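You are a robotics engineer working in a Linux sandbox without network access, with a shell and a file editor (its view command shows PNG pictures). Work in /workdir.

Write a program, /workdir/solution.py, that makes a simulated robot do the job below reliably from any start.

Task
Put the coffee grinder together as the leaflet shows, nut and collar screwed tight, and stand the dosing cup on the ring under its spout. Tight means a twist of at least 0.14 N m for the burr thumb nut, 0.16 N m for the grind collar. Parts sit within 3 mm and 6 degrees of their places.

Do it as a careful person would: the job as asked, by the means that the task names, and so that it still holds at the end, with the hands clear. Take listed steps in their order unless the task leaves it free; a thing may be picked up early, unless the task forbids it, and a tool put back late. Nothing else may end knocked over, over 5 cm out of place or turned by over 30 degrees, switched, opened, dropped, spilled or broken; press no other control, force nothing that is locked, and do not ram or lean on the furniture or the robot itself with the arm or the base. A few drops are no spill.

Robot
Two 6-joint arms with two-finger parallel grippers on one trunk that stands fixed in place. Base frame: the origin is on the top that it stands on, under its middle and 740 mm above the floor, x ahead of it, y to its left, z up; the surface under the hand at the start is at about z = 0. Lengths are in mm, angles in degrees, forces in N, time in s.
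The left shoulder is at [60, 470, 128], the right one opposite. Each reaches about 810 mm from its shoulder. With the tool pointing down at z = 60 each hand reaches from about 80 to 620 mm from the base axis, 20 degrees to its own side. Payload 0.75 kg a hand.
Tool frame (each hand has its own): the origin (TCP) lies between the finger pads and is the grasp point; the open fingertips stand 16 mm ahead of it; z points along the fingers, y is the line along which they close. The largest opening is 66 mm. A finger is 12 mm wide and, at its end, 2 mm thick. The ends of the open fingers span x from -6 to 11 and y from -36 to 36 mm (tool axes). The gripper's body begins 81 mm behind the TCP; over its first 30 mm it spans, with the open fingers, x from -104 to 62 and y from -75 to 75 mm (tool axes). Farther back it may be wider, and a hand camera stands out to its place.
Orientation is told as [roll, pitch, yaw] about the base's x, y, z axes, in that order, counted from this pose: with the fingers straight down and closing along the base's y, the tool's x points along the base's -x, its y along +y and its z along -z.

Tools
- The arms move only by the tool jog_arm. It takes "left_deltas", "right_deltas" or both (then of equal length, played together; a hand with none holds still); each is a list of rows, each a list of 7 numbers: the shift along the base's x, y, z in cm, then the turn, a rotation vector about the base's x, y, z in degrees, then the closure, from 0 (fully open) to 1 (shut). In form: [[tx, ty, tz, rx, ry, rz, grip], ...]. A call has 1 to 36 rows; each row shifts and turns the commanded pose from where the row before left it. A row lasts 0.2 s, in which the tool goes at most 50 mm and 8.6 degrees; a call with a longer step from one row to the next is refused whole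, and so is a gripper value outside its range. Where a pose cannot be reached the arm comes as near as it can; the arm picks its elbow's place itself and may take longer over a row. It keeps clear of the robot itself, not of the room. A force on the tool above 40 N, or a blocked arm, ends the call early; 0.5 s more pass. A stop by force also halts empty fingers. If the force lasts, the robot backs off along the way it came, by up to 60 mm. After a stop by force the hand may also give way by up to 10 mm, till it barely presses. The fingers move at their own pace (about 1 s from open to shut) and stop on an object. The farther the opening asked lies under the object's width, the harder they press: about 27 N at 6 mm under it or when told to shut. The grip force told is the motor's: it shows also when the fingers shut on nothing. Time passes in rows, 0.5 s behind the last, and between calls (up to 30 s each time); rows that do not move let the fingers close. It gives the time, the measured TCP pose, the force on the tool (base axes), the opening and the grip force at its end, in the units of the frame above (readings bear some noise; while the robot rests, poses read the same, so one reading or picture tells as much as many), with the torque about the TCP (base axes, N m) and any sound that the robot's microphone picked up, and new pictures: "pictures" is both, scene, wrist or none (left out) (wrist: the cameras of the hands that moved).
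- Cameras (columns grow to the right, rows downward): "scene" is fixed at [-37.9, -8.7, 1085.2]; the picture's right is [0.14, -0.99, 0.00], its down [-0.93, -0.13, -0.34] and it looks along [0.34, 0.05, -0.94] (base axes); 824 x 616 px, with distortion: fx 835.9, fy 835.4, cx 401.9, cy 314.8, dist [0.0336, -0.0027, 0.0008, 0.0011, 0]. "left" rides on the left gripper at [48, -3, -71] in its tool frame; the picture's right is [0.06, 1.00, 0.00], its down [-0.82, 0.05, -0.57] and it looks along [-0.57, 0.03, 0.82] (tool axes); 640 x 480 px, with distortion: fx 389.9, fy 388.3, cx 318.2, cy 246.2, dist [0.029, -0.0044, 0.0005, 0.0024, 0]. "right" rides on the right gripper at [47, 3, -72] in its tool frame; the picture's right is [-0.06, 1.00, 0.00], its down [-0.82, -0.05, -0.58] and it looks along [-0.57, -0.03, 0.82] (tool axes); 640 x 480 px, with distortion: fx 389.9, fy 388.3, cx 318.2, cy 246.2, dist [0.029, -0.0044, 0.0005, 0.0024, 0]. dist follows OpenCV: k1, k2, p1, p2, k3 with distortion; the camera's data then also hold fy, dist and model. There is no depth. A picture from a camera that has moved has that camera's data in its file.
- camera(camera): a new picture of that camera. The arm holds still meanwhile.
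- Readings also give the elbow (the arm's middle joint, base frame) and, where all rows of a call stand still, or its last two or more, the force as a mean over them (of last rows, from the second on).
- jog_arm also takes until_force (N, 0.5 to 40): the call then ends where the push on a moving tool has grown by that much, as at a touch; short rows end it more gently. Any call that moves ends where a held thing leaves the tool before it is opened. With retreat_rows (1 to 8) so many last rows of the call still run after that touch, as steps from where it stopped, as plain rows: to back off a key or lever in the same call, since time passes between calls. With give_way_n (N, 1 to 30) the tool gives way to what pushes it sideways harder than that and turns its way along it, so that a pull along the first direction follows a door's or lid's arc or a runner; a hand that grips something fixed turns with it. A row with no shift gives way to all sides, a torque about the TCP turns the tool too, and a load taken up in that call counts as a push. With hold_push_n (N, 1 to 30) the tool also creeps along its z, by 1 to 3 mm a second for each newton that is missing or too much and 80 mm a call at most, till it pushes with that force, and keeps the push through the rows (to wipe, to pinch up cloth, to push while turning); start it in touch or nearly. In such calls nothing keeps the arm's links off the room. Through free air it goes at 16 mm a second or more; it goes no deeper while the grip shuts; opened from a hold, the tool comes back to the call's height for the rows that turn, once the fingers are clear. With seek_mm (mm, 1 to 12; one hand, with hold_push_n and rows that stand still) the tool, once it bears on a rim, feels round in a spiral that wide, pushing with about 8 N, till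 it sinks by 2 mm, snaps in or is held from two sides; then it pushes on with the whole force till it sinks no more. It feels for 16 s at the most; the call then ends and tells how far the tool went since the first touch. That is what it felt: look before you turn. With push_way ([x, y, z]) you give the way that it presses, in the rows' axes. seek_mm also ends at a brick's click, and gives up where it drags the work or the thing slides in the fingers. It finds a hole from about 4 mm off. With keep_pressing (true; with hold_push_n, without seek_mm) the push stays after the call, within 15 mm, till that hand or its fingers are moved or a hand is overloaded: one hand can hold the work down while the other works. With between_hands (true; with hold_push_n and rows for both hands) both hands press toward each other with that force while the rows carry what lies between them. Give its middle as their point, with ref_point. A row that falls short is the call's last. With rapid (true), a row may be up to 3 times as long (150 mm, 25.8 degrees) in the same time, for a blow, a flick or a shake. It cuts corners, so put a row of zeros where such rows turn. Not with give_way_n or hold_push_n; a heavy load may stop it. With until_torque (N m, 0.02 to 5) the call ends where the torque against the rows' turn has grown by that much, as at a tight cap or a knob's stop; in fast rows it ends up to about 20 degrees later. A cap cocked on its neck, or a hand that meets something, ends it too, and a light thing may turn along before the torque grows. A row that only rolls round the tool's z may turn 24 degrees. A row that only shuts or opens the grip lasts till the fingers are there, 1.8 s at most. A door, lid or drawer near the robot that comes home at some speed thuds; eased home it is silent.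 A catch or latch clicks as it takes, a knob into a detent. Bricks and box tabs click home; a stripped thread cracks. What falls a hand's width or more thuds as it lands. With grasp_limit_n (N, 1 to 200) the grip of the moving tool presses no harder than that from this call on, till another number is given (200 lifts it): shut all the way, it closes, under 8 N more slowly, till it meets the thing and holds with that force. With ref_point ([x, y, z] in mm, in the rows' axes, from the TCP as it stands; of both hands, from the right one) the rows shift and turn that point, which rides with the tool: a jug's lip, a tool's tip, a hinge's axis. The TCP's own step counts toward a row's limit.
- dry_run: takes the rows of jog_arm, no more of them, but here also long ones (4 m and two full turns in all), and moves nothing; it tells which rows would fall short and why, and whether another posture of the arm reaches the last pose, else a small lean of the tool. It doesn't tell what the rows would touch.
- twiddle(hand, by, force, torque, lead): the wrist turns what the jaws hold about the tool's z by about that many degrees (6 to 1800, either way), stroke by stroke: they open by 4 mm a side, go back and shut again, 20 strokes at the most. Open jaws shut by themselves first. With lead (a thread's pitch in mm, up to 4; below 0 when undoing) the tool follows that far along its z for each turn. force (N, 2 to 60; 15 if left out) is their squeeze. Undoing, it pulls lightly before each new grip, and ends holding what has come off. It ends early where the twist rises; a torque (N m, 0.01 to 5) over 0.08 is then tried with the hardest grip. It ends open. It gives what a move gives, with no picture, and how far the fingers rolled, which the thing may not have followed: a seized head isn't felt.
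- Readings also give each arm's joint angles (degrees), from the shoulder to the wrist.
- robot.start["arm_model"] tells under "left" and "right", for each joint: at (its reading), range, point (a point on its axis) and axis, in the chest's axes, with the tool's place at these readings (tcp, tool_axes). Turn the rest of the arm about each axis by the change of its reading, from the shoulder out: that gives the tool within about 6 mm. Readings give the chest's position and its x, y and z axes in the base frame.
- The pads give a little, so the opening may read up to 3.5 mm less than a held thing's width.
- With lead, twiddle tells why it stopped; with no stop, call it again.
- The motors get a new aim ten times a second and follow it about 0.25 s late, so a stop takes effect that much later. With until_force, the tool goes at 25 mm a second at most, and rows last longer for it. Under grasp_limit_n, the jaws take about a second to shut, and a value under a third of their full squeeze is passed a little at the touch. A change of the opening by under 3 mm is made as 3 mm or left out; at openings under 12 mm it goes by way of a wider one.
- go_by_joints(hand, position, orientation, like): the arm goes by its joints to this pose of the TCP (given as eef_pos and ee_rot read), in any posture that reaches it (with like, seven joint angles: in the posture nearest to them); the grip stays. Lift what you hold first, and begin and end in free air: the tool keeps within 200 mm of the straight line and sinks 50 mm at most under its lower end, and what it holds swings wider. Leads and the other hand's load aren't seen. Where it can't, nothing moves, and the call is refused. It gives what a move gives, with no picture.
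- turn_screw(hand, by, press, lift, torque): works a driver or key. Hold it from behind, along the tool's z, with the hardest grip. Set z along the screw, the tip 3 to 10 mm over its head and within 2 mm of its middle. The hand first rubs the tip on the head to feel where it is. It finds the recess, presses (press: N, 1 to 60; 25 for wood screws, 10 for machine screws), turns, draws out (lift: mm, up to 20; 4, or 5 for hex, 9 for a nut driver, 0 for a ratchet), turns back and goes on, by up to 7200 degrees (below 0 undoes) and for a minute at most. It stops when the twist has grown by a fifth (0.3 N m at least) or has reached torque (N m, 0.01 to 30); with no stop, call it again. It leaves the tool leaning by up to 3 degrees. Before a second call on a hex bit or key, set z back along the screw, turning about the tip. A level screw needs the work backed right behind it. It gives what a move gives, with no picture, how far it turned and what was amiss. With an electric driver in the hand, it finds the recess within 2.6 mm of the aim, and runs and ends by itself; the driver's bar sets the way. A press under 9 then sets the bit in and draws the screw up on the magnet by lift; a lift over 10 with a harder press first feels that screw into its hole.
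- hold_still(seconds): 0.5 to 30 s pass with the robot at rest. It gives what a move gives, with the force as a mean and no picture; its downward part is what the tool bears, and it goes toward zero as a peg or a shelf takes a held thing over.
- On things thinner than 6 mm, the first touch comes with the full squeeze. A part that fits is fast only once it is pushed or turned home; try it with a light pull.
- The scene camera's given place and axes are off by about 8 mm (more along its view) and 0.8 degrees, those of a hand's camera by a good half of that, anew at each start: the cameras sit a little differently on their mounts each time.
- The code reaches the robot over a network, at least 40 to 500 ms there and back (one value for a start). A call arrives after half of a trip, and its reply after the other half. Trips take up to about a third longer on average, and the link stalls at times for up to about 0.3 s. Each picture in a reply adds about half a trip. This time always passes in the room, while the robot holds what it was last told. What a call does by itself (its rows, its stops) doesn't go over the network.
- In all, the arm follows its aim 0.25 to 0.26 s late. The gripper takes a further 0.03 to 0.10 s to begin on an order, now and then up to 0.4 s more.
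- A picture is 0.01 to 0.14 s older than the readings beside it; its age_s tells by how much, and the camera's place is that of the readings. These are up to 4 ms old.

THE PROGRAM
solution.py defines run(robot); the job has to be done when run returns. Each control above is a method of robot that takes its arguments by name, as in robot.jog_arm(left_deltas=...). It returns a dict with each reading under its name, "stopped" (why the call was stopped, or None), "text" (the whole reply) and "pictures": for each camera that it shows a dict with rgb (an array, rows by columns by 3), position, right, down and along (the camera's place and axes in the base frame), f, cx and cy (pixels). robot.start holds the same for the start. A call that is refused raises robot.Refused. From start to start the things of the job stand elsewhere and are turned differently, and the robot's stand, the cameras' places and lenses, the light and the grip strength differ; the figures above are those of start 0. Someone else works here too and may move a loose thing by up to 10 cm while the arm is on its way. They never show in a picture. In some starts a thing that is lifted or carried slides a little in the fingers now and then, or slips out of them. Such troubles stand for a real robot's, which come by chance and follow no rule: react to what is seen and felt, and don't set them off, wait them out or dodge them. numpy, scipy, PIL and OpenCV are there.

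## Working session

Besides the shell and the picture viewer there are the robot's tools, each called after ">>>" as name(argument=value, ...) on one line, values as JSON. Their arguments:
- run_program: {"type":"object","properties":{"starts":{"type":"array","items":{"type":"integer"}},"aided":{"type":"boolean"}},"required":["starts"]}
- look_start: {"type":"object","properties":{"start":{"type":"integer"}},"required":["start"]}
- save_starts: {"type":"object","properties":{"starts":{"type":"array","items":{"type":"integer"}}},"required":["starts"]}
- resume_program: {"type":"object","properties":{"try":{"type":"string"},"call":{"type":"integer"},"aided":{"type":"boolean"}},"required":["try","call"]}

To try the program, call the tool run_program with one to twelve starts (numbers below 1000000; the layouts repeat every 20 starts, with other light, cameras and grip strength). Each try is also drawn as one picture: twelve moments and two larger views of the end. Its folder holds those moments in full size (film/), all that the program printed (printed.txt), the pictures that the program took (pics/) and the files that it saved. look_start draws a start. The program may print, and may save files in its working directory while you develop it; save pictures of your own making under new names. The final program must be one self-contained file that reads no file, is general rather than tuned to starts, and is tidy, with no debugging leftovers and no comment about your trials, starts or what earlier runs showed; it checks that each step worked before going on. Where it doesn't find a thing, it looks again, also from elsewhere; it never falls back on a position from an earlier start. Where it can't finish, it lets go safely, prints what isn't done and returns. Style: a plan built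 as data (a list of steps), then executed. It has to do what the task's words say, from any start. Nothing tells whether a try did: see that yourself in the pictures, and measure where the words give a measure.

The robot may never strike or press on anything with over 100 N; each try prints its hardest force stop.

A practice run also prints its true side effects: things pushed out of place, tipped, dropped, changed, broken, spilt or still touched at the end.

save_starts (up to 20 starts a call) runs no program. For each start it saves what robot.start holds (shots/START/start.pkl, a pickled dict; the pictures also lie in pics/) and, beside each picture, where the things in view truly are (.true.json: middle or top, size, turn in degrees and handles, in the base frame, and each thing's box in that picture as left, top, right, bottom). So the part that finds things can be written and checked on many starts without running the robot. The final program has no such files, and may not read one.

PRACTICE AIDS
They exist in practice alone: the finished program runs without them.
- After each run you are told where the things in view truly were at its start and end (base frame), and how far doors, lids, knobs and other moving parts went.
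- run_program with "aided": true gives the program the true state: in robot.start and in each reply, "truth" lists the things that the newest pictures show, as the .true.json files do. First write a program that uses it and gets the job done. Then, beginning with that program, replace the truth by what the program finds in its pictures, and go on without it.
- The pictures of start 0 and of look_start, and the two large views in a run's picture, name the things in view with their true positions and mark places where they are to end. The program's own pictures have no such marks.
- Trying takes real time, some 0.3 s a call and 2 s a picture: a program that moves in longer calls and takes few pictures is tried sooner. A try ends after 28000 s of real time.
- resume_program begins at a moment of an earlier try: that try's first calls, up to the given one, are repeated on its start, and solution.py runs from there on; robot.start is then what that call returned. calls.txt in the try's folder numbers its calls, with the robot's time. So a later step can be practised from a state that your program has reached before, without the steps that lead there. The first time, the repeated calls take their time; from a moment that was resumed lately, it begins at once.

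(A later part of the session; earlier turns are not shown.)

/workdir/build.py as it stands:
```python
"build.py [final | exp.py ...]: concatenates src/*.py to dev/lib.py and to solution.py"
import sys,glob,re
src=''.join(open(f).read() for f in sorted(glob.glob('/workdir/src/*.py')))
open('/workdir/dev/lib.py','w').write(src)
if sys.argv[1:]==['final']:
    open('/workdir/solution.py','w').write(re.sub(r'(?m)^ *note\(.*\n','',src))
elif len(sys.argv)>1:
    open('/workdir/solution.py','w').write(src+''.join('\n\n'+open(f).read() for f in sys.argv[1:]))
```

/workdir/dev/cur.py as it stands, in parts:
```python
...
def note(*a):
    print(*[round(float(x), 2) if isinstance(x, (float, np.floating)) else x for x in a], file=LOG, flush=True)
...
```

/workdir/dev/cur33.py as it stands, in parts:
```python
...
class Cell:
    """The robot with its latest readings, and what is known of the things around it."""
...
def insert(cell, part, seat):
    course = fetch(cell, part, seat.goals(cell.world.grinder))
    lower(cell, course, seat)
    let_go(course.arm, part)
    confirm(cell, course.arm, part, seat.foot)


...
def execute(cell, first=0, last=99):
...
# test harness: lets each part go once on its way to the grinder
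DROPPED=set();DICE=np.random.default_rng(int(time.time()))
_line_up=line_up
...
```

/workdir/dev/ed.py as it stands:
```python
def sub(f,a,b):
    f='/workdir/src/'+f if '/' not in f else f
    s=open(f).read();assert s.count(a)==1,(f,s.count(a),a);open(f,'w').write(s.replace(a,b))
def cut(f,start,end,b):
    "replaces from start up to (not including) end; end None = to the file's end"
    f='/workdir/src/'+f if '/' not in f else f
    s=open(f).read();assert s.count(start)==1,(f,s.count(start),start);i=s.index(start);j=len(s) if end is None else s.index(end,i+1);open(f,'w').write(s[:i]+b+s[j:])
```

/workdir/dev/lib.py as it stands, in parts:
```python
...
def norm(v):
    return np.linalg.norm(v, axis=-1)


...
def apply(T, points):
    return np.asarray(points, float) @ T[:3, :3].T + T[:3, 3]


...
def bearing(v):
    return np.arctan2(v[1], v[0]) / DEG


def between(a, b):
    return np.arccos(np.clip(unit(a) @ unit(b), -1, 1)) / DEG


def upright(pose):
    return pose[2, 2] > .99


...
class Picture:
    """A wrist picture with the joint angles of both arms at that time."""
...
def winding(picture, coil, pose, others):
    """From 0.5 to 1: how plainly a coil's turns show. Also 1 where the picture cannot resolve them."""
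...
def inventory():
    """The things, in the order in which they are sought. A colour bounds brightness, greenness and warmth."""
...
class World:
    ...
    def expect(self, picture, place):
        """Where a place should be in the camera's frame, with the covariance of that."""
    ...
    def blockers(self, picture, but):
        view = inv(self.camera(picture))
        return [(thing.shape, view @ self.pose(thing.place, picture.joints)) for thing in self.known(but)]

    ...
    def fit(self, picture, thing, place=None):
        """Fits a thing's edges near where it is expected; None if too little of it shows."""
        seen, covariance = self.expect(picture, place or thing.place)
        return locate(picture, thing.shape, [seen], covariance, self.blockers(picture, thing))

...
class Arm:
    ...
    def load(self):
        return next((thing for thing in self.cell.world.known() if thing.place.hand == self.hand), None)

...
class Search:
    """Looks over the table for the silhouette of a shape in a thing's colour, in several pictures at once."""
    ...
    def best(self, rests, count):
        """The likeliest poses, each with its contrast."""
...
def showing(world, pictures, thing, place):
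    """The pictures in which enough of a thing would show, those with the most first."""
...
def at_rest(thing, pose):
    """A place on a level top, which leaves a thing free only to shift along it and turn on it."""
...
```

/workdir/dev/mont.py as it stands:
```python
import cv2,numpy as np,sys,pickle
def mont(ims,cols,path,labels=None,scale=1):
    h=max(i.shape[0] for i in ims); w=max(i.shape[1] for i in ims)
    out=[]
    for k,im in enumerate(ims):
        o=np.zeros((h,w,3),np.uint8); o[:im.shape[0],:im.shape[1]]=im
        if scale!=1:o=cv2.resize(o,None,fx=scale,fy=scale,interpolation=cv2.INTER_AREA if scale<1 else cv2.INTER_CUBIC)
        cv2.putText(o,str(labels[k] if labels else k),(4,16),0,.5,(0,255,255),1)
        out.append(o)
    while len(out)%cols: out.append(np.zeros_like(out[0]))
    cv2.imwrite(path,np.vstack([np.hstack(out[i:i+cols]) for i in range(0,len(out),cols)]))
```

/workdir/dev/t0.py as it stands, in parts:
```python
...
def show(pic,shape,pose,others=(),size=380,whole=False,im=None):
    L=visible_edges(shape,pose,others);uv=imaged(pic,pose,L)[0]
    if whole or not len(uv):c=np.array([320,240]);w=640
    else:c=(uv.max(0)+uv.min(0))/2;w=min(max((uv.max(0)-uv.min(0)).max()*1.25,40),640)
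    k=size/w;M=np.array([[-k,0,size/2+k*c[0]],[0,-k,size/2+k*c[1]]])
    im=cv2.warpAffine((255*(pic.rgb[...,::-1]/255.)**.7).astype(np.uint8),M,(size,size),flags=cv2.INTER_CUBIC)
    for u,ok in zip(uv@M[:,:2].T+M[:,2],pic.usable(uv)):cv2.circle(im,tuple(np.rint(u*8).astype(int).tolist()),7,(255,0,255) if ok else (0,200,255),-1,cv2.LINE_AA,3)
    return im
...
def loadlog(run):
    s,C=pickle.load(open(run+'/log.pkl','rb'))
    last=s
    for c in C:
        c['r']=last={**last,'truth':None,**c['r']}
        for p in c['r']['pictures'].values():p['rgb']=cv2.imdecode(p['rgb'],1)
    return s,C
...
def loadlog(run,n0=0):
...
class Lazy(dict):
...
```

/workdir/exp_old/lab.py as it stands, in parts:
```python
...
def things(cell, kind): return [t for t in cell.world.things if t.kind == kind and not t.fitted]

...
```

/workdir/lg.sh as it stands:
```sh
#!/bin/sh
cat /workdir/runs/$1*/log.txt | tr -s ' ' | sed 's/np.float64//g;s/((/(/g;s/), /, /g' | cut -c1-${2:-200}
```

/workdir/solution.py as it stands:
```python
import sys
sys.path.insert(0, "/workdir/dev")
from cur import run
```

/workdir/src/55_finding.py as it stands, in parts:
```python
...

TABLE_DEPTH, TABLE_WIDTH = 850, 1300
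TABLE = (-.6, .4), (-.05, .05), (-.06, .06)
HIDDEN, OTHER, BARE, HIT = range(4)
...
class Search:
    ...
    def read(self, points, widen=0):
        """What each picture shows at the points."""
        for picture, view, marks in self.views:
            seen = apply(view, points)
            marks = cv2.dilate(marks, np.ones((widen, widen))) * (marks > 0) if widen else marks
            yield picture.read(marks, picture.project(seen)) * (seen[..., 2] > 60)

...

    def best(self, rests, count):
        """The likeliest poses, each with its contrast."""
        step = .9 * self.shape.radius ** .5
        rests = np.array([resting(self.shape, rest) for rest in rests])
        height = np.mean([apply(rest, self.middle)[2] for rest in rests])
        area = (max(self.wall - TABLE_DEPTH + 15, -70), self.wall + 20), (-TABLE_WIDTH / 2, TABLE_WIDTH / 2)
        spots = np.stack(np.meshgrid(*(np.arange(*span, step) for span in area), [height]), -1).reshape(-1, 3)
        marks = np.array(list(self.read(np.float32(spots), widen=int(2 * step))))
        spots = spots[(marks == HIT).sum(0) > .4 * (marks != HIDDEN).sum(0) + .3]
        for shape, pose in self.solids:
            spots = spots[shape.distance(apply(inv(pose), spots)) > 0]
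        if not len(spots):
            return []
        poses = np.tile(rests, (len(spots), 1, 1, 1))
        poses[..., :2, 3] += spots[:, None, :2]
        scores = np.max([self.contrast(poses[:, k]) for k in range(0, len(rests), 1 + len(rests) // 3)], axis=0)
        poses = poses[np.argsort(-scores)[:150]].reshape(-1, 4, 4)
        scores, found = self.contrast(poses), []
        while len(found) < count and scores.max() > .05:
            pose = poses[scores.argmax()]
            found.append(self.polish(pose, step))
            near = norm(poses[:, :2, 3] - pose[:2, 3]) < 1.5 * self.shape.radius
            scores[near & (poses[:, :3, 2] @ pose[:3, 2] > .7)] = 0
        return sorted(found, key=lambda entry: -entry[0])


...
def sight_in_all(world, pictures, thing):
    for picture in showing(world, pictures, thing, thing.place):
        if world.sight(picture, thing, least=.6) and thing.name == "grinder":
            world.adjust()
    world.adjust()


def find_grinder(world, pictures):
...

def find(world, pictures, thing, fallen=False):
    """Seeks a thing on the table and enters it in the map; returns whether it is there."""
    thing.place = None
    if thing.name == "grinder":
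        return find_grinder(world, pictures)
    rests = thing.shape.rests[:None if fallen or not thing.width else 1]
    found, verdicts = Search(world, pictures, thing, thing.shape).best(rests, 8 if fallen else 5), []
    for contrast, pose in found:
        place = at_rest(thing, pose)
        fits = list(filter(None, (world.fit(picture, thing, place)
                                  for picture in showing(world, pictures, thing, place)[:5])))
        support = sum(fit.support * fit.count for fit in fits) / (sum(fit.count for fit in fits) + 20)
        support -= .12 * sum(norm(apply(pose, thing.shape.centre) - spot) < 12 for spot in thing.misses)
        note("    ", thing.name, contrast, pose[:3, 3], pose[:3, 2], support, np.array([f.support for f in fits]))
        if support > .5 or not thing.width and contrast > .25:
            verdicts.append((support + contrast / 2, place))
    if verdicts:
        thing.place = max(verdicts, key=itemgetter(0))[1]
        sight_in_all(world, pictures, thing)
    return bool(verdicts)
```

```bash
cd /workdir; cat > dev/c3.py <<'E'
"sounds and stop texts of runs"
import pickle,glob,numpy as np,sys
for d in sorted(glob.glob('/workdir/runs/%s*'%sys.argv[1])):
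    f=open(d+'/log.pkl','rb');pickle.load(f)
    while True:
        try:e=pickle.load(f)
        except EOFError:break
        r=e['r'];L=[l for l in r['text'].split('\n') if not l.startswith(('left_','right_','chest','t:')) and 'joints allow' not in l and l.strip()]
        L=[l for l in L if any(w in l for w in('sound','heard','crack','thud','click','reach','stopped','near'))]
        if L:print(d[-8:],e['n'],e['name'],[l[:330] for l in L])
E
python3 dev/c3.py 034 | cut -c1-480; ./lg.sh 034_start73 150 | grep -B14 -A12 "^ STOP" | grep -v "^ follow\|^ same"
```

```text
_start66 613 jog_arm ['stopped in row 6 (right hand): the held thing left the tool; the commanded pose is now the measured one']
_start66 970 jog_arm ['stopped in row 6 (left hand): the held thing left the tool; the commanded pose is now the measured one']
_start69 795 jog_arm ["left hand out of reach, approached as far as the arm can: row 10 (row 10: the arm can't take that pose from this posture; short by 19.0 mm and 2.0 degrees)"]
_start69 847 jog_arm ["left hand out of reach, approached as far as the arm can: row 10 (row 10: the arm can't take that pose from this posture; short by 18.0 mm and 2.0 degrees)"]
_start71 787 jog_arm ["left hand out of reach, approached as far as the arm can: row 1 (row 1: the arm can't take that pose from this posture; short by 0.0 mm and 3.0 degrees)"]
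_start73 317 jog_arm ['stopped in row 4 (right hand): the force on the tool passed its limit at 40 N (the readings are from after the stop); the commanded pose is now the measured one']
_start78 830 jog_arm ["left hand out of reach, approached as far as the arm can: row 10 (row 10: the arm can't take that pose from this posture; short by 25.0 mm and 3.0 degrees)"]
 held 18.9 T: inG true [-23.5 121.1 51. ] est [-23.8 121.1 50.8] tilt 0 yaw 164.0
 SLID thumb nut [-1.1 0.4 -0.7 5.2] 0.41 0.11
 settle 0 [ 0.58 1. -0.21]
 track thumb nut [0. 0. 0. 0.] 0.94 0.94
 lined up [ 1.07 -0.24 176.18] [True, True] T: inG true [ 1.5 -1.2 184. ] est [ 1.1 -0.3 183.7] tilt 1 yaw -94.0
 settle 3 [ 0.44 -0.26 1.26]
 STOP right stopped in row 4 (right hand): the force on the tool passed its limit at 40 N (the readings are from after the stop); the commanded pose i
TROUBLE the right arm stopped: stopped in row 4 (right hand): the force on the tool passed its limit at 40 N (the readings are from after the stop); t
== screw the thumb nut tight on the shaft t 601.9
 SLID thumb nut [-0.1 0.2 -0.6 0. ] 0.85 0.26
 settle 0 [ 1.32 -0.15 -1.27]
```

```bash
cd /workdir; cat dev/c1.py; cat > dev/c4.py <<'E'
"c4.py RUN a b: calls a..b"
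import pickle,glob,numpy as np,sys
np.set_printoptions(precision=1,suppress=True,linewidth=200)
d=glob.glob('/workdir/runs/%s*'%sys.argv[1])[0];a,b=map(int,sys.argv[2:4])
f=open(d+'/log.pkl','rb');pickle.load(f)
while True:
    try:e=pickle.load(f)
    except EOFError:break
    if a<=e['n']<=b:
        r=e['r'];h=e['kw'].get('hand') or ('left' if 'left_deltas' in e['kw'] else 'right');D=np.array(e['kw'].get(h+'_deltas',[[0]*7]))
        print(e['n'],e['name'][:3],h[0],len(D),D.sum(0)[:6]*[10,10,10,1,1,1],'p',np.array(r[h+'_eef_pos']),'F',np.array(r[h+'_force']),'w',r[h+'_width'],'q',np.delete(r[h+'_joint angles'],2))
E
python3 dev/c4.py 034_start73 309 320; python3 dev/c4.py 034_start69 793 797;python3 dev/c4.py 034_start78 828 832; python3 dev/c4.py 034_start71 784 789
```

```text
from t0 import *
s,C=loadlog(sys.argv[1])
for i,c in enumerate(C):
    if c['r'].get('stopped') and 'force' in c['r']['stopped']:
        for c in C[i-2:i+1]:
            h='left' if 'left_deltas' in c['kw'] else 'right';r=c['r'];print(c['n'],c['name'],np.array(c['kw'].get(h+'_deltas',[[0]])).sum(0),len(c['kw'].get(h+'_deltas',[])),r[h+'_eef_pos'],r[h+'_ee_rot'],r[h+'_force'],r[h+'_width'],r[h+'_joint angles'])
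        print([l for l in r['text'].split('\n') if not l.startswith(('left','right','chest'))])
309 jog l 14 [ 134.6 -394.5  -68.1  -10.1  -33.9  -11.4] p [357.8  34.8 236. ] F [-5.6 10.4 -4.6] w 66.0 q [ 64.1  14.6  76.4 -25.7  62.8  47.2]
310 jog l 1 [0. 0. 0. 0. 0. 0.] p [357.9  34.6 236.3] F [-5.6 10.6 -3.7] w 66.0 q [ 64.1  14.7  76.4 -25.8  62.8  47.2]
311 jog l 14 [-134.1  394.1   69.1   10.2   34.1   11. ] p [229.4 424.2 311.7] F [ 5.8 -3.7  5.8] w 66.0 q [ 15.2 -32.2 103.2  -0.1 108.6   0.4]
312 jog r 3 [-4.4  3.8 10.8  2.7 -2.2  0.2] p [477.3 -17.9 199.5] F [19.2 13.5  5. ] w 18.9 q [ 37.6  39.6  44.   32.4  74.5 -53.9]
313 jog r 1 [0. 0. 0. 0. 0. 0.] p [477.2 -17.9 199.6] F [16.4 13.4  3.2] w 18.9 q [ 37.7  39.6  44.   32.4  74.5 -53.9]
314 jog r 2 [ 1.  -2.  -4.9 -0.   0.2 -0.3] p [476.5 -17.9 194.7] F [17.8 14.3  3.1] w 18.9 q [ 37.7  39.4  45.2  32.6  73.8 -54.8]
315 jog r 2 [ 0.9 -2.2 -1.  -0.3  0.   0. ] p [476.7 -18.9 193.4] F [18.5 14.5  4.1] w 18.9 q [ 37.5  39.3  45.7  32.7  73.5 -55.2]
316 jog r 4 [  2.8   4.3 -20.5  -1.1   1.5   0.1] p [477.1 -19.  196.5] F [-16.2 -11.6  -5.9] w 18.9 q [ 37.6  39.5  44.7  32.5  74.3 -54.8]
317 jog r 5 [-4.8 -0.8 14.9  1.4 -1.9 -0.2] p [476.8 -18.2 192.3] F [ 1.3  1.7 -0.9] w 18.9 q [ 37.7  39.5  45.4  32.2  73.6 -55.2]
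318 jog r 6 [-0.5  1.2 38.2  0.7 -0.9  0.1] p [474.7 -17.4 238.4] F [-15.7 -12.1  -8.1] w 18.9 q [ 37.8  40.   36.   31.8  79.6 -50.9]
319 go_ r 1 [0 0 0 0 0 0] p [476.6 -17.3 226.9] F [3.1 1.8 4. ] w 18.9 q [ 37.8  41.   36.2  31.5  79.6 -51.5]
320 jog r 2 [-2.7 -4.5 18.2  1.8 -1.5 -0.6] p [476.4 -18.2 216.5] F [18.2 14.6  5.9] w 18.9 q [ 37.7  40.1  39.6  31.6  77.6 -52.1]
793 jog l 20 [-121.8 -315.4  -48.7   -7.   -41.8  -30.7] p [107.3 107.7 263.4] F [-1.  -1.7  5.7] w 64.9 q [ 96.8 -13.  103.7 -28.5  70.9  56.2]
794 jog l 1 [0. 0. 0. 0. 0. 0.] p [108.3 107.5 262. ] F [-0.9  0.1  3.5] w 64.9 q [ 96.7 -12.8 103.7 -28.5  70.9  56.2]
795 jog l 20 [119.8 316.5  46.9   6.4  41.3  31. ] p [192.8 345.3 522.7] F [ 0.5 -1.1 -2.9] w 64.9 q [ 44.9 -45.1  81.9  -1.6  83.1  24.3]
796 go_ l 1 [0 0 0 0 0 0] p [193.  344.9 522.6] F [0.9 0.8 6.9] w 64.9 q [ 43.6 -45.2  82.   -0.3  82.9  23.2]
797 jog l 9 [  34.7   81.1 -213.5   38.4   46.8    9.7] p [228.8 428.2 309.9] F [ 0.2 -1.4  2.7] w 64.9 q [ 14.9 -32.2 103.5  -0.9 109.    0.1]
828 jog l 17 [-116.1 -325.3  -39.   -16.5  -45.3  -33.5] p [112.8 104.  274.6] F [ 0.4 -0.1  4.6] w 65.5 q [101.5 -16.9 111.4 -44.2  63.4  72.8]
829 jog l 1 [0. 0. 0. 0. 0. 0.] p [112.6 103.8 274.2] F [-0.1  0.6  3.9] w 65.5 q [101.5 -16.9 111.4 -44.3  63.3  72.9]
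830 jog l 21 [116.8 325.5  36.2  13.1  51.6  25.9] p [202.  346.9 527.4] F [ 0.8 -2.4 -3.7] w 65.5 q [ 90.2 -46.2  84.8 -45.5  89.4  53.4]
831 go_ l 1 [0 0 0 0 0 0] p [200.9 346.5 526.7] F [-1.4 -0.4  6.1] w 65.5 q [ 92.6 -46.2  84.8 -47.1  90.6  54.4]
832 jog l 12 [  32.4   80.2 -221.4   37.7   51.    13.8] p [233.6 426.5 306.5] F [-0.5 -1.5  2.3] w 65.5 q [ 14.3 -32.2 104.3  -0.3 107.1   0.5]
784 jog l 2 [0. 0. 0. 0. 0. 0.] p [298.2 118.5 195.8] F [ 5.3 -5.7 -0.7] w 55.7 q [ 56.1  12.8  79.5  -0.4  87.6 138.7]
785 jog l 2 [  2.1  -2.2 -12.2   1.3   0.9  -4.2] p [298.3 118.5 195.7] F [-4.7  6.1 -0.5] w 55.7 q [ 56.   12.8  79.5  -0.2  87.6 135.9]
786 jog l 2 [ 0.8 -1.6  2.5 -0.3 -0.4 -4.1] p [298.5 118.4 195.7] F [-10.3  10.5   0. ] w 55.7 q [ 56.   12.9  79.3  -0.2  87.7 133.9]
787 jog l 2 [0. 0. 0. 0. 0. 0.] p [298.5 118.3 195.7] F [ 1.3 -0.2 -0.3] w 65.7 q [ 56.   12.9  79.3  -0.2  87.7 133.9]
788 jog l 7 [ 2.7 -5.4 39.9 -1.3 -0.6  0.5] p [302.4 111.8 236.7] F [-7.1  8.6 -6.4] w 65.7 q [ 56.   13.5  70.7  -0.1  94.  134.2]
789 jog l 1 [0. 0. 0. 0. 0. 0.] p [302.5 111.7 236.9] F [-5.   8.  -5.2] w 65.7 q [ 56.   13.5  70.6  -0.1  94.  134.2]
```

```bash
cd /workdir; cat dev/t0.py; cat > dev/rq.py <<'E'
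"rq.py RUN module [max]: replays a run and stores the state at each find(fallen=True)"
import sys,os,pickle,importlib;sys.path.insert(0,'/workdir/dev');os.chdir('/tmp')
import t0,numpy as np
M=importlib.import_module(sys.argv[2]);s,C=t0.loadlog(sys.argv[1]);MAX=int(sys.argv[3]) if len(sys.argv)>3 else 8
class End(Exception):pass
class R:
    start=s;Refused=KeyError;n=0
    def __getattr__(self,name):
        def f(**kw):
            if R.n>=len(C) or C[R.n]['name']!=name:raise End
            R.n+=1;return C[R.n-1]['r']
        return f
out=[];old=M.find;op=M.Cell.picture
def picture(c,arm):
    p=op(c,arm);p.data=dict(C[R.n-1]['r']['pictures'][arm.hand]);p.truth=C[R.n-1]['r'].get('truth');return p
def find(w,pictures,thing,*a,**k):
    if k.get('fallen'):
        out.append(dict(n=R.n,world=pickle.dumps(w),name=thing.name,pics=[dict(data=p.data,hand=p.hand,joints=p.joints,free=np.packbits(p.free),truth=p.truth) for p in pictures]))
        if len(out)>=MAX:raise End
    return old(w,pictures,thing,*a,**k)
M.find=find;M.Cell.picture=picture;M.keep=lambda *a:None
try:M.execute(M.Cell(R()))
except End:pass
pickle.dump(out,open('/workdir/dev/Q_%s.pkl'%sys.argv[1],'wb'));print(len(out),R.n,len(C))
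E
export OMP_NUM_THREADS=1; (python3 dev/rq.py 034_start66 cur34 5 & (for r in 47 48 49; do sed -i 's/DICE=np.random.default_rng(int(time.time()))/DICE=np.random.default_rng(0)/' dev/cur33.py; python3 dev/rq.py 033_start$r cur33 10; done); wait)
```

```text
import sys,pickle,time;sys.path.insert(0,'/workdir/dev')
from lib import *
from mont import mont
np.set_printoptions(precision=2,suppress=True,linewidth=190)
def readq(r,h):
    T=frame(Rotation.from_euler('xyz',r[h+'_ee_rot'],degrees=True).as_matrix()@np.diag([-1.,1,-1]),np.array(r[h+'_eef_pos'])-[60,470*SIDE[h],127.9]);return posture(T)
def show(pic,shape,pose,others=(),size=380,whole=False,im=None):
    L=visible_edges(shape,pose,others);uv=imaged(pic,pose,L)[0]
    if whole or not len(uv):c=np.array([320,240]);w=640
    else:c=(uv.max(0)+uv.min(0))/2;w=min(max((uv.max(0)-uv.min(0)).max()*1.25,40),640)
    k=size/w;M=np.array([[-k,0,size/2+k*c[0]],[0,-k,size/2+k*c[1]]])
    im=cv2.warpAffine((255*(pic.rgb[...,::-1]/255.)**.7).astype(np.uint8),M,(size,size),flags=cv2.INTER_CUBIC)
    for u,ok in zip(uv@M[:,:2].T+M[:,2],pic.usable(uv)):cv2.circle(im,tuple(np.rint(u*8).astype(int).tolist()),7,(255,0,255) if ok else (0,200,255),-1,cv2.LINE_AA,3)
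    return im
def gpose(t): return shift([*t['centre'][:2],0])@turn(Z,t['yaw'])@shift([0,29,0])
def loadlog(run):
    s,C=pickle.load(open(run+'/log.pkl','rb'))
    last=s
    for c in C:
        c['r']=last={**last,'truth':None,**c['r']}
        for p in c['r']['pictures'].values():p['rgb']=cv2.imdecode(p['rgb'],1)
    return s,C
def picof(W,r,h):
    pic=Picture(r['pictures'][h],h,{k:readq(r,k) for k in SIDE})
    for hull in Fingers(r[h+'_width']).hulls():pic.hide(pic.free,apply(inv(W.rigs[h].mount),hull),4)
    return pic
import glob,os
def loadlog(run,n0=0):
    if not os.path.isdir(run): run=sorted(glob.glob('/workdir/runs/'+run+'*'))[0]
    f=open(run+'/log.pkl','rb');s=pickle.load(f)
    if isinstance(s,tuple):
        s,C=s
        for c in C:
            for p in c['r']['pictures'].values():p['rgb']=cv2.imdecode(p['rgb'],1)
    else:
        C=[]
        while True:
            try:C.append(pickle.load(f))
            except Exception:break
        for h in SIDE:
            files=sorted(glob.glob(run+'/pics/*_%s.png'%h),key=lambda f:int(os.path.basename(f).split('_')[0]));P=[c['r']['pictures'][h] for c in C if h in c['r']['pictures']]
            for p,f in zip(P[::-1],files[::-1]):p['file']=f
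        for c in C:c['r']['pictures']={h:Lazy(p) for h,p in c['r']['pictures'].items()}
    last=s
    for c in C:c['r']=last={**last,'truth':None,**c['r']}
    return s,C
class Lazy(dict):
    def __getitem__(s,k):return cv2.imread(s['file'])[...,::-1].copy() if k=='rgb' else dict.__getitem__(s,k)
10 333 670
10 250 681
5 1054 1546
10 340 411
```

```bash
cd /workdir; cat > dev/q1.py <<'E'
from t0 import *
import lib,io
lib.note=lambda *a:None
class U(pickle.Unpickler):
    def find_class(s,m,n):return getattr(lib,n) if m.startswith('cur') else super().find_class(m,n)
def loadQ(run):
    for e in pickle.load(open('/workdir/dev/Q_%s.pkl'%run,'rb')):
        w=U(io.BytesIO(e['world'])).load();P=[]
        for t,fresh in zip(w.things.values(),inventory()):
            if t.name!='grinder':
                t.shape=fresh.shape
                if t.place:t.place.shape=t.shape
        for d in e['pics']:
            p=Picture(Lazy(d['data']),d['hand'],d['joints']);p.free=np.unpackbits(d['free']).reshape(480,640);p.truth=d['truth'];P.append(p)
        yield e['n'],w,P,w.things[e['name']]
if __name__=='__main__':
  ims=[]
  for run in sys.argv[1:]:
    for n,w,P,th in loadQ(run):
        T={(tuple(t['centre']),t['tilt'],t.get('yaw')) for p in P for t in p.truth or [] if t['name']=='burr spring' and t['tilt']>20}
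        print(run,n,len(P),th.last_spot,T)
        if len(T)!=1 or len(P)>6:continue
        th.place=None;c=np.array(list(T)[0][0])
        S=Search(w,P,th,th.shape);F=[f for f in S.best(th.shape.rests,8) if norm(apply(f[1],th.shape.centre)-c)<10 and not upright(f[1])]
        for con,pose in F[:1]:
            pl=at_rest(th,pose);R=[]
            for p in showing(w,P,th,pl)[:5]:
                f=w.fit(p,th,pl)
                if f:
                    wd=winding(p,th.shape,f.pose,w.blockers(p,th));R.append((norm(f.pose[:3,3]).round(),round(f.support/wd,2),round(wd,2),f.count))
                    if len(ims)<18:ims.append(show(p,th.shape,f.pose,size=260))
            print('   ',round(con,2),apply(pose,th.shape.centre)-c,' '.join('%d:%.2f*%.2f(%d)'%r for r in R))
  mont(ims,6,'/workdir/pics/a.png')
E
python3 build.py; export OMP_NUM_THREADS=1; time python3 dev/q1.py 033_start47 033_start48 033_start49
```

```text
033_start47 96 6 [145.83  90.82 358.96] {((128.0, 9.0, 5.0), 90, -148.0)}
    0.57 [ 2.72 -0.43 -0.01] 313:0.78*1.00(56) 334:0.70*1.00(56) 327:0.69*1.00(56) 485:0.74*1.00(56) 401:0.79*1.00(56)
033_start47 110 6 [145.83  90.82 358.96] {((128.0, 9.0, 5.0), 90, -148.0)}
    0.58 [ 2.22  0.57 -0.01] 235:0.62*1.00(56) 208:0.69*1.00(56) 267:0.66*1.00(56) 220:0.63*1.00(56) 231:0.62*1.00(56)
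033_start47 157 6 [149.28 -75.61   9.09] {((152.0, -74.0, 5.0), 90, 136.0)}
    0.54 [ 2.52  0.36 -0.01] 312:0.69*1.00(56) 336:0.76*1.00(56) 393:0.77*1.00(56) 432:0.75*1.00(56) 385:0.79*1.00(56)
033_start47 171 6 [149.28 -75.61   9.09] {((152.0, -74.0, 5.0), 90, 136.0)}
    0.5 [ 2.02  0.36 -0.01] 212:0.70*1.00(56) 203:0.69*1.00(56) 248:0.65*1.00(56) 231:0.64*0.74(56) 204:0.71*1.00(56)
033_start47 212 6 [154.45 -73.83   2.84] {((156.0, -80.0, 5.0), 90, -46.0)}
    0.54 [ 3.68  0.7  -0.01] 339:0.69*1.00(56) 335:0.76*1.00(56) 404:0.74*1.00(56) 394:0.79*1.00(56) 364:0.74*1.00(56)
033_start47 226 6 [154.45 -73.83   2.84] {((156.0, -80.0, 5.0), 90, -46.0)}
    0.5 [ 3.68  1.03 -0.01] 219:0.68*0.93(56) 208:0.71*1.00(56) 227:0.49*1.00(56) 229:0.69*1.00(56) 209:0.69*1.00(56)
033_start47 249 6 [162.17 -75.02  12.6 ] {((156.0, -80.0, 5.0), 90, -46.0)}
    0.53 [ 3.68  0.7  -0.01] 350:0.71*1.00(56) 337:0.76*1.00(56) 400:0.76*1.00(56) 448:0.73*1.00(56) 399:0.74*1.00(56)
033_start47 288 18 [162.17 -75.02  12.6 ] {((156.0, -80.0, 5.0), 90, -46.0)}
033_start47 320 15 [162.17 -75.02  12.6 ] {((156.0, -80.0, 5.0), 90, -46.0)}
033_start47 333 6 [162.17 -75.02  12.6 ] {((156.0, -80.0, 5.0), 90, -46.0)}
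    0.5 [ 3.18  0.7  -0.01] 331:0.67*1.00(56) 340:0.73*1.00(56) 401:0.77*1.00(56) 357:0.74*1.00(56) 363:0.80*1.00(56)
033_start48 85 0 [328.33 116.7  206.39] set()
033_start48 123 18 [328.33 116.7  206.39] {((291.0, -10.0, 5.0), 90, -9.0)}
033_start48 136 6 [328.33 116.7  206.39] {((291.0, -10.0, 5.0), 90, -9.0)}
    0.58 [-5.83  0.1  -0.01] 212:0.63*0.62(56) 230:0.56*1.00(56) 209:0.65*1.00(56) 220:0.61*1.00(56) 220:0.66*1.00(56)
033_start48 150 6 [282.64 -11.15   4.43] {((291.0, -10.0, 5.0), 90, -9.0)}
    0.57 [ 3.82  2.43 -0.01] 366:0.42*1.00(40) 397:0.53*1.00(44) 367:0.58*1.00(42) 331:0.43*1.00(28)
033_start48 164 6 [282.64 -11.15   4.43] {((291.0, -10.0, 5.0), 90, -9.0)}
    0.58 [-5.83 -0.4  -0.01] 209:0.64*0.98(56) 206:0.71*1.00(56) 214:0.67*1.00(56) 221:0.66*0.91(56) 215:0.66*1.00(56)
033_start48 164 6 [282.64 -11.15   4.43] {((291.0, -10.0, 5.0), 90, -9.0)}
    0.6 [ 2.82 -2.06 -0.01] 314:0.48*1.00(39) 323:0.36*1.00(54) 376:0.53*1.00(46) 365:0.60*1.00(40)
033_start48 203 18 [282.64 -11.15   4.43] {((291.0, -10.0, 5.0), 90, -9.0)}
033_start48 237 16 [282.64 -11.15   4.43] {((291.0, -10.0, 5.0), 90, -9.0)}
033_start48 250 6 [282.64 -11.15   4.43] {((291.0, -10.0, 5.0), 90, -9.0)}
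    0.58 [-6.33 -0.4  -0.01] 208:0.71*0.84(56) 214:0.75*1.00(56) 200:0.68*1.00(56) 226:0.62*0.76(56) 210:0.67*1.00(56)
033_start48 250 16 [282.64 -11.15   4.43] {((291.0, -10.0, 5.0), 90, -9.0)}
033_start49 98 6 [164.33  98.45 164.6 ] {((225.0, 203.0, 5.0), 90, 122.0)}
    0.52 [ 6.91 -3.2  -0.01] 415:0.75*1.00(56) 435:0.75*1.00(56) 450:0.73*1.00(56) 491:0.78*1.00(56) 325:0.75*1.00(56)
033_start49 105 3 [164.33  98.45 164.6 ] {((225.0, 203.0, 5.0), 90, 122.0)}
    0.5 [ 8.91 -3.2  -0.01] 220:0.62*1.00(56) 202:0.75*1.00(56) 204:0.70*0.99(56)
033_start49 161 6 [119.23 104.87   8.34] {((114.0, 107.0, 5.0), 90, 135.0)}
    0.51 [ 5.73 -2.39 -0.01] 473:0.47*1.00(56) 355:0.77*1.00(56) 342:0.78*1.00(56) 347:0.75*1.00(56) 333:0.78*1.00(56)
033_start49 175 6 [119.23 104.87   8.34] {((114.0, 107.0, 5.0), 90, 135.0)}
    0.53 [ 5.73 -2.39 -0.01] 282:0.73*1.00(56) 322:0.74*1.00(56) 313:0.74*1.00(56) 200:0.73*1.00(56) 211:0.61*1.00(53)
033_start49 228 6 [119.77 104.83   2.91] {((114.0, 107.0, 5.0), 90, 135.0)}
    0.51 [ 6.23 -1.9  -0.01] 346:0.57*1.00(56) 344:0.75*1.00(56) 367:0.76*1.00(56) 343:0.77*1.00(56) 340:0.77*1.00(56)
033_start49 242 6 [119.77 104.83   2.91] {((114.0, 107.0, 5.0), 90, 135.0)}
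    0.52 [ 5.73 -2.39 -0.01] 314:0.70*1.00(56) 322:0.70*1.00(56) 322:0.74*1.00(56) 213:0.64*1.00(56) 192:0.76*1.00(56)
033_start49 256 6 [119.83 104.88   3.3 ] {((114.0, 107.0, 5.0), 90, 135.0)}
    0.49 [ 5.23 -2.39 -0.01] 361:0.65*1.00(56) 368:0.78*1.00(56) 377:0.79*1.00(56) 339:0.80*1.00(56) 330:0.79*1.00(56)
033_start49 295 18 [119.83 104.88   3.3 ] {((114.0, 107.0, 5.0), 90, 135.0)}
033_start49 327 15 [119.83 104.88   3.3 ] {((114.0, 107.0, 5.0), 90, 135.0)}
033_start49 340 6 [119.83 104.88   3.3 ] {((114.0, 107.0, 5.0), 90, 135.0)}
    0.5 [ 5.73 -2.39 -0.01] 355:0.75*1.00(56) 369:0.79*1.00(56) 370:0.77*1.00(56) 342:0.78*1.00(56) 326:0.76*1.00(56)
real	0m11.325s
user	0m11.153s
sys	0m0.227s
```

View /workdir/pics/a.png

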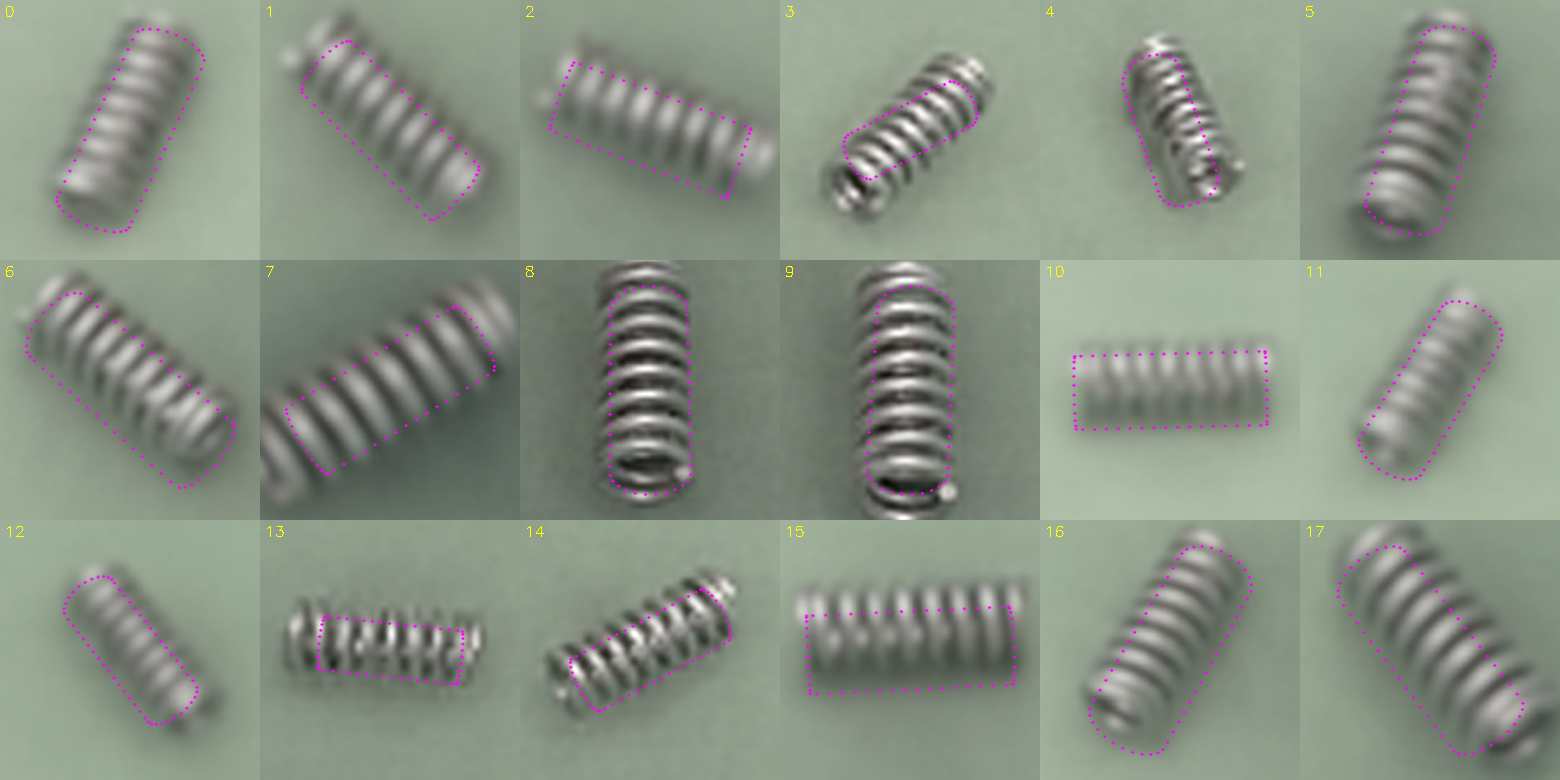

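```bash
cd /workdir; cat > /tmp/e2.py <<'E'
import sys;sys.path.insert(0,'/workdir/dev')
from ed import *
sub('55_finding.py','''    def best(self, rests, count):
        """The likeliest poses, each with its contrast."""
''','''    def best(self, rests, count, around=0 * Z, within=np.inf):
        """The likeliest poses on the table near a spot, each with its contrast."""
''')
sub('55_finding.py','''        area = (max(self.wall - TABLE_DEPTH + 15, -70), self.wall + 20), (-TABLE_WIDTH / 2, TABLE_WIDTH / 2)
        spots = np.stack(np.meshgrid(*(np.arange(*span, step) for span in area), [height]), -1).reshape(-1, 3)
''','''        area = (max(self.wall - TABLE_DEPTH + 15, -70), max(self.wall - 30, 660)), (-600, 600)
        spots = np.stack(np.meshgrid(*(np.arange(*span, step) for span in area), [height]), -1).reshape(-1, 3)
        spots = spots[norm((spots - around)[:, :2]) < within]
''')
sub('55_finding.py','''        marks = np.array(list(self.read(np.float32(spots), widen=int(2 * step))))
''','''        marks = np.reshape(list(self.read(np.float32(spots), widen=int(2 * step))), (len(self.views), len(spots)))
''')
sub('55_finding.py','TABLE_DEPTH, TABLE_WIDTH = 850, 1300\n','TABLE_DEPTH = 850\n')
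cut('55_finding.py','def find(world',None,'''def find(world, pictures, thing, around=None, within=np.inf):
    """Seeks a thing on the table, and enters it in the map. Around a spot it may have fallen over."""
    thing.place = None
    if thing.name == "grinder":
        return find_grinder(world, pictures)
    search, rests, verdicts = Search(world, pictures, thing, thing.shape), thing.shape.rests, []
    found = search.best(rests[:1 if thing.width else None], 5) if around is None else search.best(rests, 12, around, within)
    for contrast, pose in found:
        place = at_rest(thing, pose)
        fits = list(filter(None, (world.fit(picture, thing, place)
                                  for picture in showing(world, pictures, thing, place)[:5])))
        support = sum(fit.support * fit.count for fit in fits) / (sum(fit.count for fit in fits) + 20)
        misses = sum(norm(apply(pose, thing.shape.centre) - spot) < 12 for spot in thing.misses)
        note("    ", thing.name, contrast, pose[:3, 3], pose[:3, 2], support, misses, np.array([f.support for f in fits]))
        if support > .5 + .03 * misses ** 2 or not thing.width and contrast > .25:
            verdicts.append((support + contrast / 2 - .1 * misses - .06 * (pose[2, 2] < -.99), place))
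    if verdicts:
        thing.place = max(verdicts, key=itemgetter(0))[1]
        sight_in_all(world, pictures, thing)
    return bool(verdicts)
''')
E
python3 /tmp/e2.py; python3 build.py; cat > dev/q2.py <<'E'
from q1 import *
ims=[]
for run in sys.argv[1:]:
    last=None
    for n,w,P,th in loadQ(run):
        if n==last or not P:continue
        last=n;t=time.time();ok=find(w,P,th,th.last_spot,180 if len(P)<=6 else np.inf)
        T=[t for p in P for t in p.truth or [] if th.name.split()[0] in t['name']]
        if not ok or not T:print(run,n,len(P),ok,len(T));continue
        t0=min(T,key=lambda t:norm(th.middle-t['centre']))
        print(run,n,len(P),th.name,th.middle-t0['centre'],'tilt',round(between(th.place.pose[:3,2],Z)),t0['tilt'],'yaw',round(bearing(th.place.pose[:3,2])),t0.get('yaw'),round(time.time()-t,1))
        S=showing(w,P,th,th.place);S.sort(key=lambda p:norm(w.expect(p,th.place)[0][:3,3]))
        if norm(w.expect(S[0],th.place)[0][:3,3])<260:ims+=[show(p,th.shape,w.expect(p,th.place)[0],size=260) for p in S[:3]]
mont(ims[:24],6,'/workdir/pics/a.png')
E
export OMP_NUM_THREADS=1; time python3 dev/q2.py 033_start47 033_start48 033_start49 034_start66
```

```text
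033_start47 96 6 spring 1 [ 3.34  0.24 -0.18] tilt 90 90 yaw 122 -148.0 1.2
033_start47 110 6 spring 1 [ 1.98  0.25 -0.16] tilt 90 90 yaw -58 -148.0 1.2
033_start47 157 6 spring 1 [ 2.65  0.19 -0.16] tilt 90 90 yaw -133 136.0 0.9
033_start47 171 6 spring 1 [ 2.75  0.71 -0.23] tilt 90 90 yaw -133 136.0 1.1
033_start47 212 6 spring 1 [ 3.33  0.48 -0.13] tilt 90 90 yaw -133 -46.0 1.0
033_start47 226 6 spring 1 [ 2.53  0.63 -0.15] tilt 90 90 yaw -134 -46.0 1.0
033_start47 249 6 spring 1 [3.26 0.17 0.01] tilt 90 90 yaw -129 -46.0 0.9
033_start47 288 18 spring 1 [ 2.69 -0.94 -0.11] tilt 90 90 yaw 47 -46.0 2.1
033_start47 320 15 spring 1 [ 2.58  1.58 -0.02] tilt 90 90 yaw -136 -46.0 1.4
033_start47 333 6 spring 1 [ 2.92  0.76 -0.09] tilt 90 90 yaw -133 -46.0 0.8
033_start48 123 18 spring 1 [-5.45 -0.88 -0.04] tilt 90 90 yaw 83 -9.0 2.2
033_start48 136 6 spring 1 [-8.64 -0.83 -0.02] tilt 90 90 yaw -97 -9.0 1.5
033_start48 150 6 spring 1 [-6.82 -0.14 -0.11] tilt 90 90 yaw -96 -9.0 1.3
033_start48 164 6 spring 1 [-6.97 -1.44 -0.18] tilt 90 90 yaw 81 -9.0 1.5
033_start48 203 18 spring 1 [-5.41 -0.53 -0.06] tilt 90 90 yaw -92 -9.0 2.2
033_start48 237 16 spring 1 [-4.99 -0.93 -0.01] tilt 90 90 yaw -96 -9.0 2.2
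033_start48 250 6 spring 1 [-7.73 -1.39 -0.11] tilt 90 90 yaw 82 -9.0 1.6
033_start49 98 6 spring 1 [ 7.58 -3.67 -0.11] tilt 90 90 yaw 32 122.0 1.3
033_start49 105 3 spring 1 [ 5.76 -1.84 -0.06] tilt 90 90 yaw 31 122.0 0.6
033_start49 161 6 spring 1 [ 6.33 -2.24 -0.16] tilt 90 90 yaw -133 135.0 1.4
033_start49 175 6 spring 1 [ 5.75 -2.25 -0.19] tilt 90 90 yaw -134 135.0 1.5
033_start49 228 6 spring 1 [ 5.6  -2.4  -0.13] tilt 90 90 yaw 45 135.0 1.4
033_start49 242 6 spring 1 [ 5.98 -2.19 -0.19] tilt 90 90 yaw -134 135.0 1.5
033_start49 256 6 spring 1 [ 5.91 -1.92 -0.15] tilt 90 90 yaw -135 135.0 1.2
033_start49 295 18 spring 1 [ 5.89 -1.63 -0.04] tilt 90 90 yaw -137 135.0 1.6
033_start49 327 15 spring 1 [ 5.94 -3.19 -0.02] tilt 90 90 yaw 45 135.0 1.3
033_start49 340 6 spring 1 [ 6.75 -1.71 -0.17] tilt 90 90 yaw -134 135.0 1.3
034_start66 629 6 collar [-0.72 -0.13 -0.21] tilt 0 0 yaw -91 175.0 2.5
034_start66 635 3 collar [-1.21  0.39 -0.09] tilt 0 0 yaw 78 175.0 1.5
034_start66 985 6 cup [-0.47  0.66  0.46] tilt 179 0 yaw -171 143.0 1.7
034_start66 1024 18 cup [-0.47  0.91 -0.11] tilt 0 0 yaw 19 143.0 2.5
034_start66 1054 14 cup [-0.49  0.91 -0.24] tilt 0 0 yaw 158 143.0 2.4
real	0m51.215s
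user	0m50.382s
sys	0m0.975s
```

View /workdir/pics/a.png

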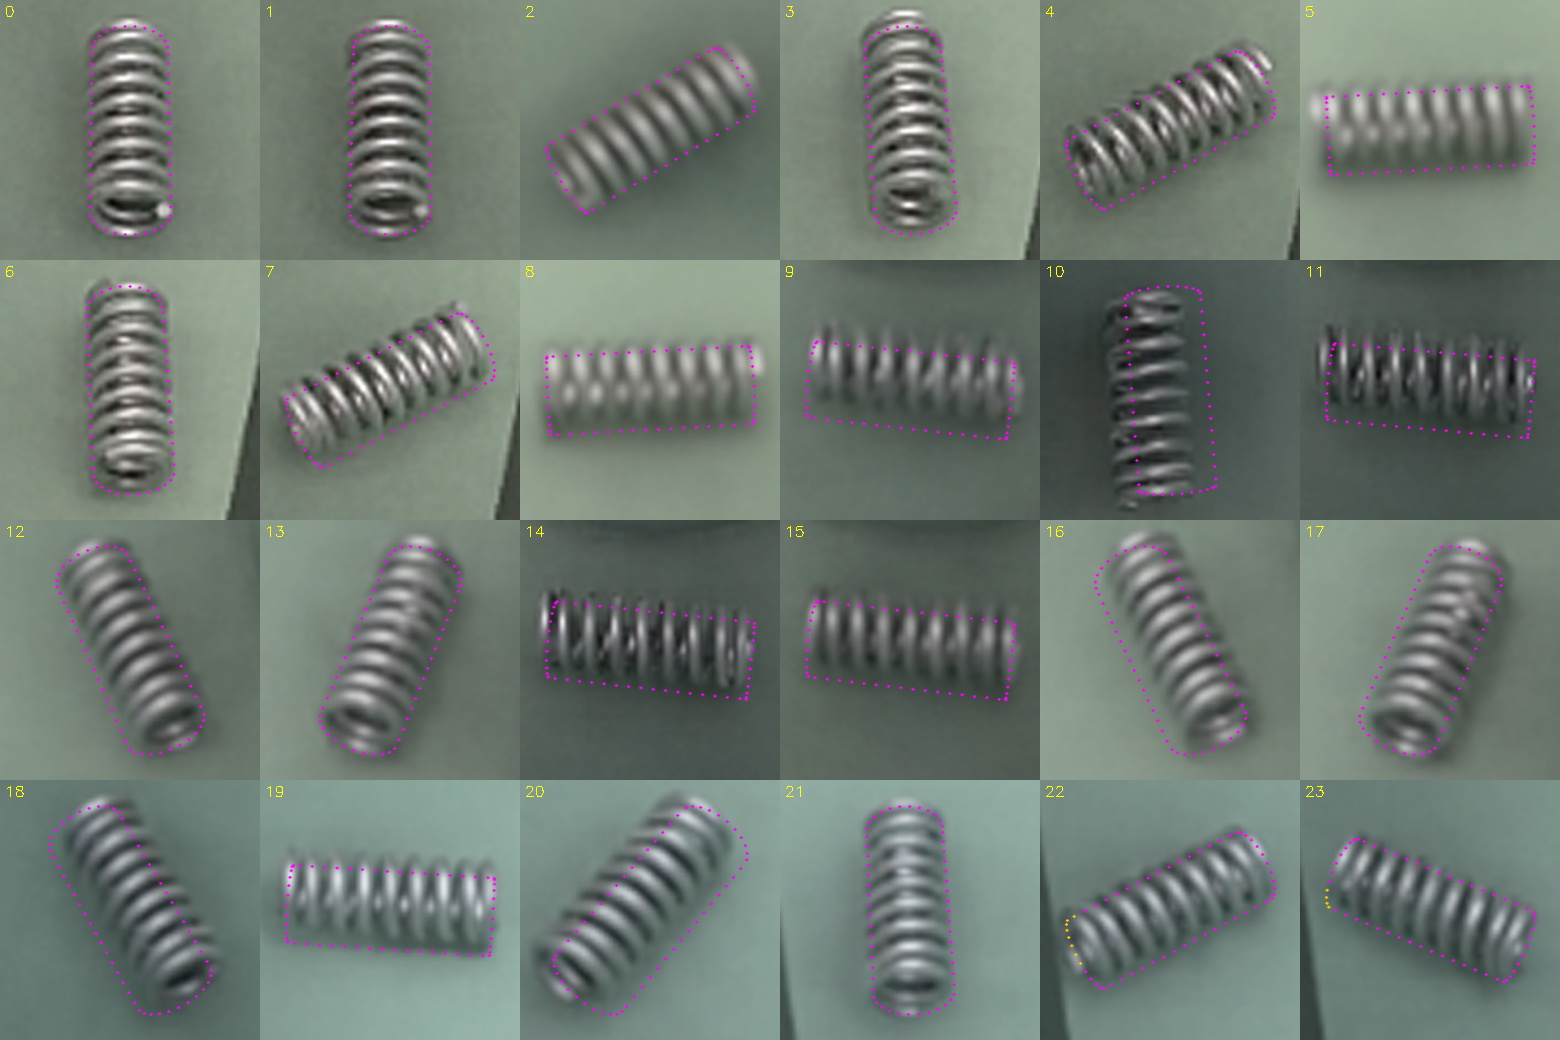

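```bash
cd /workdir; cat > dev/q3.py <<'E'
from q1 import *
lib.note=lambda *a:print(*[round(float(x),2) if isinstance(x,(float,np.floating)) else x for x in a])
ims=[]
for n,w,P,th in loadQ('034_start66'):
    if n==985:
        print(w.wall);find(w,P,th,th.last_spot,180)
        ims=[show(p,th.shape,w.expect(p,th.place)[0],size=400) for p in P]
mont(ims,3,'/workdir/pics/a.png')
E
export OMP_NUM_THREADS=1; python3 dev/q3.py
```

```text
775
     cup 0.42 [617.78 126.15  26.69] [-0.99 -0.17 -0.  ] 0.38 0 [0.49 0.44 0.45 0.28 0.05]
     cup 0.41 [566.75 119.74  26.69] [ 1.   -0.06 -0.  ] 0.35 0 [0.47 0.46 0.43 0.04]
     cup 0.4 [623.83 120.18  26.69] [ 1.  0. -0.] 0.49 0 [0.54 0.53 0.56]
     cup 0.38 [687.18 135.06  26.69] [-0.96 -0.28 -0.  ] 0.5 0 [0.55 0.54 0.56]
     cup 0.37 [655.94 119.34   0.  ] [0. 0. 1.] 0.29 0 [0.28 0.34 0.34]
     cup 0.35 [594.84 116.22   0.  ] [0. 0. 1.] 0.29 0 [0.45 0.32 0.29 0.15]
     cup 0.33 [669.24 100.52  26.69] [ 0.  1. -0.] 0.44 0 [0.45 0.59 0.54]
     cup 0.3 [676.53 150.87  26.69] [ 0.03 -1.   -0.  ] 0.32 0 [0.38 0.33 0.34]
     cup 0.3 [648.59  95.01  58.3 ] [ 0. -0. -1.] 0.26 0 [0.17 0.32 0.3 ]
     cup 0.29 [546.75 -10.5   58.3 ] [ 0.  0. -1.] 0.71 0 [0.72 0.74 0.74 0.75 0.72]
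     cup 0.25 [591.73  98.69  58.3 ] [ 0. -0. -1.] 0.21 0 [0.29 0.23 0.22 0.06]
     cup 0.24 [610.04 131.44  26.69] [ 0.5  -0.87 -0.  ] 0.28 0 [0.2  0.35 0.35]
```

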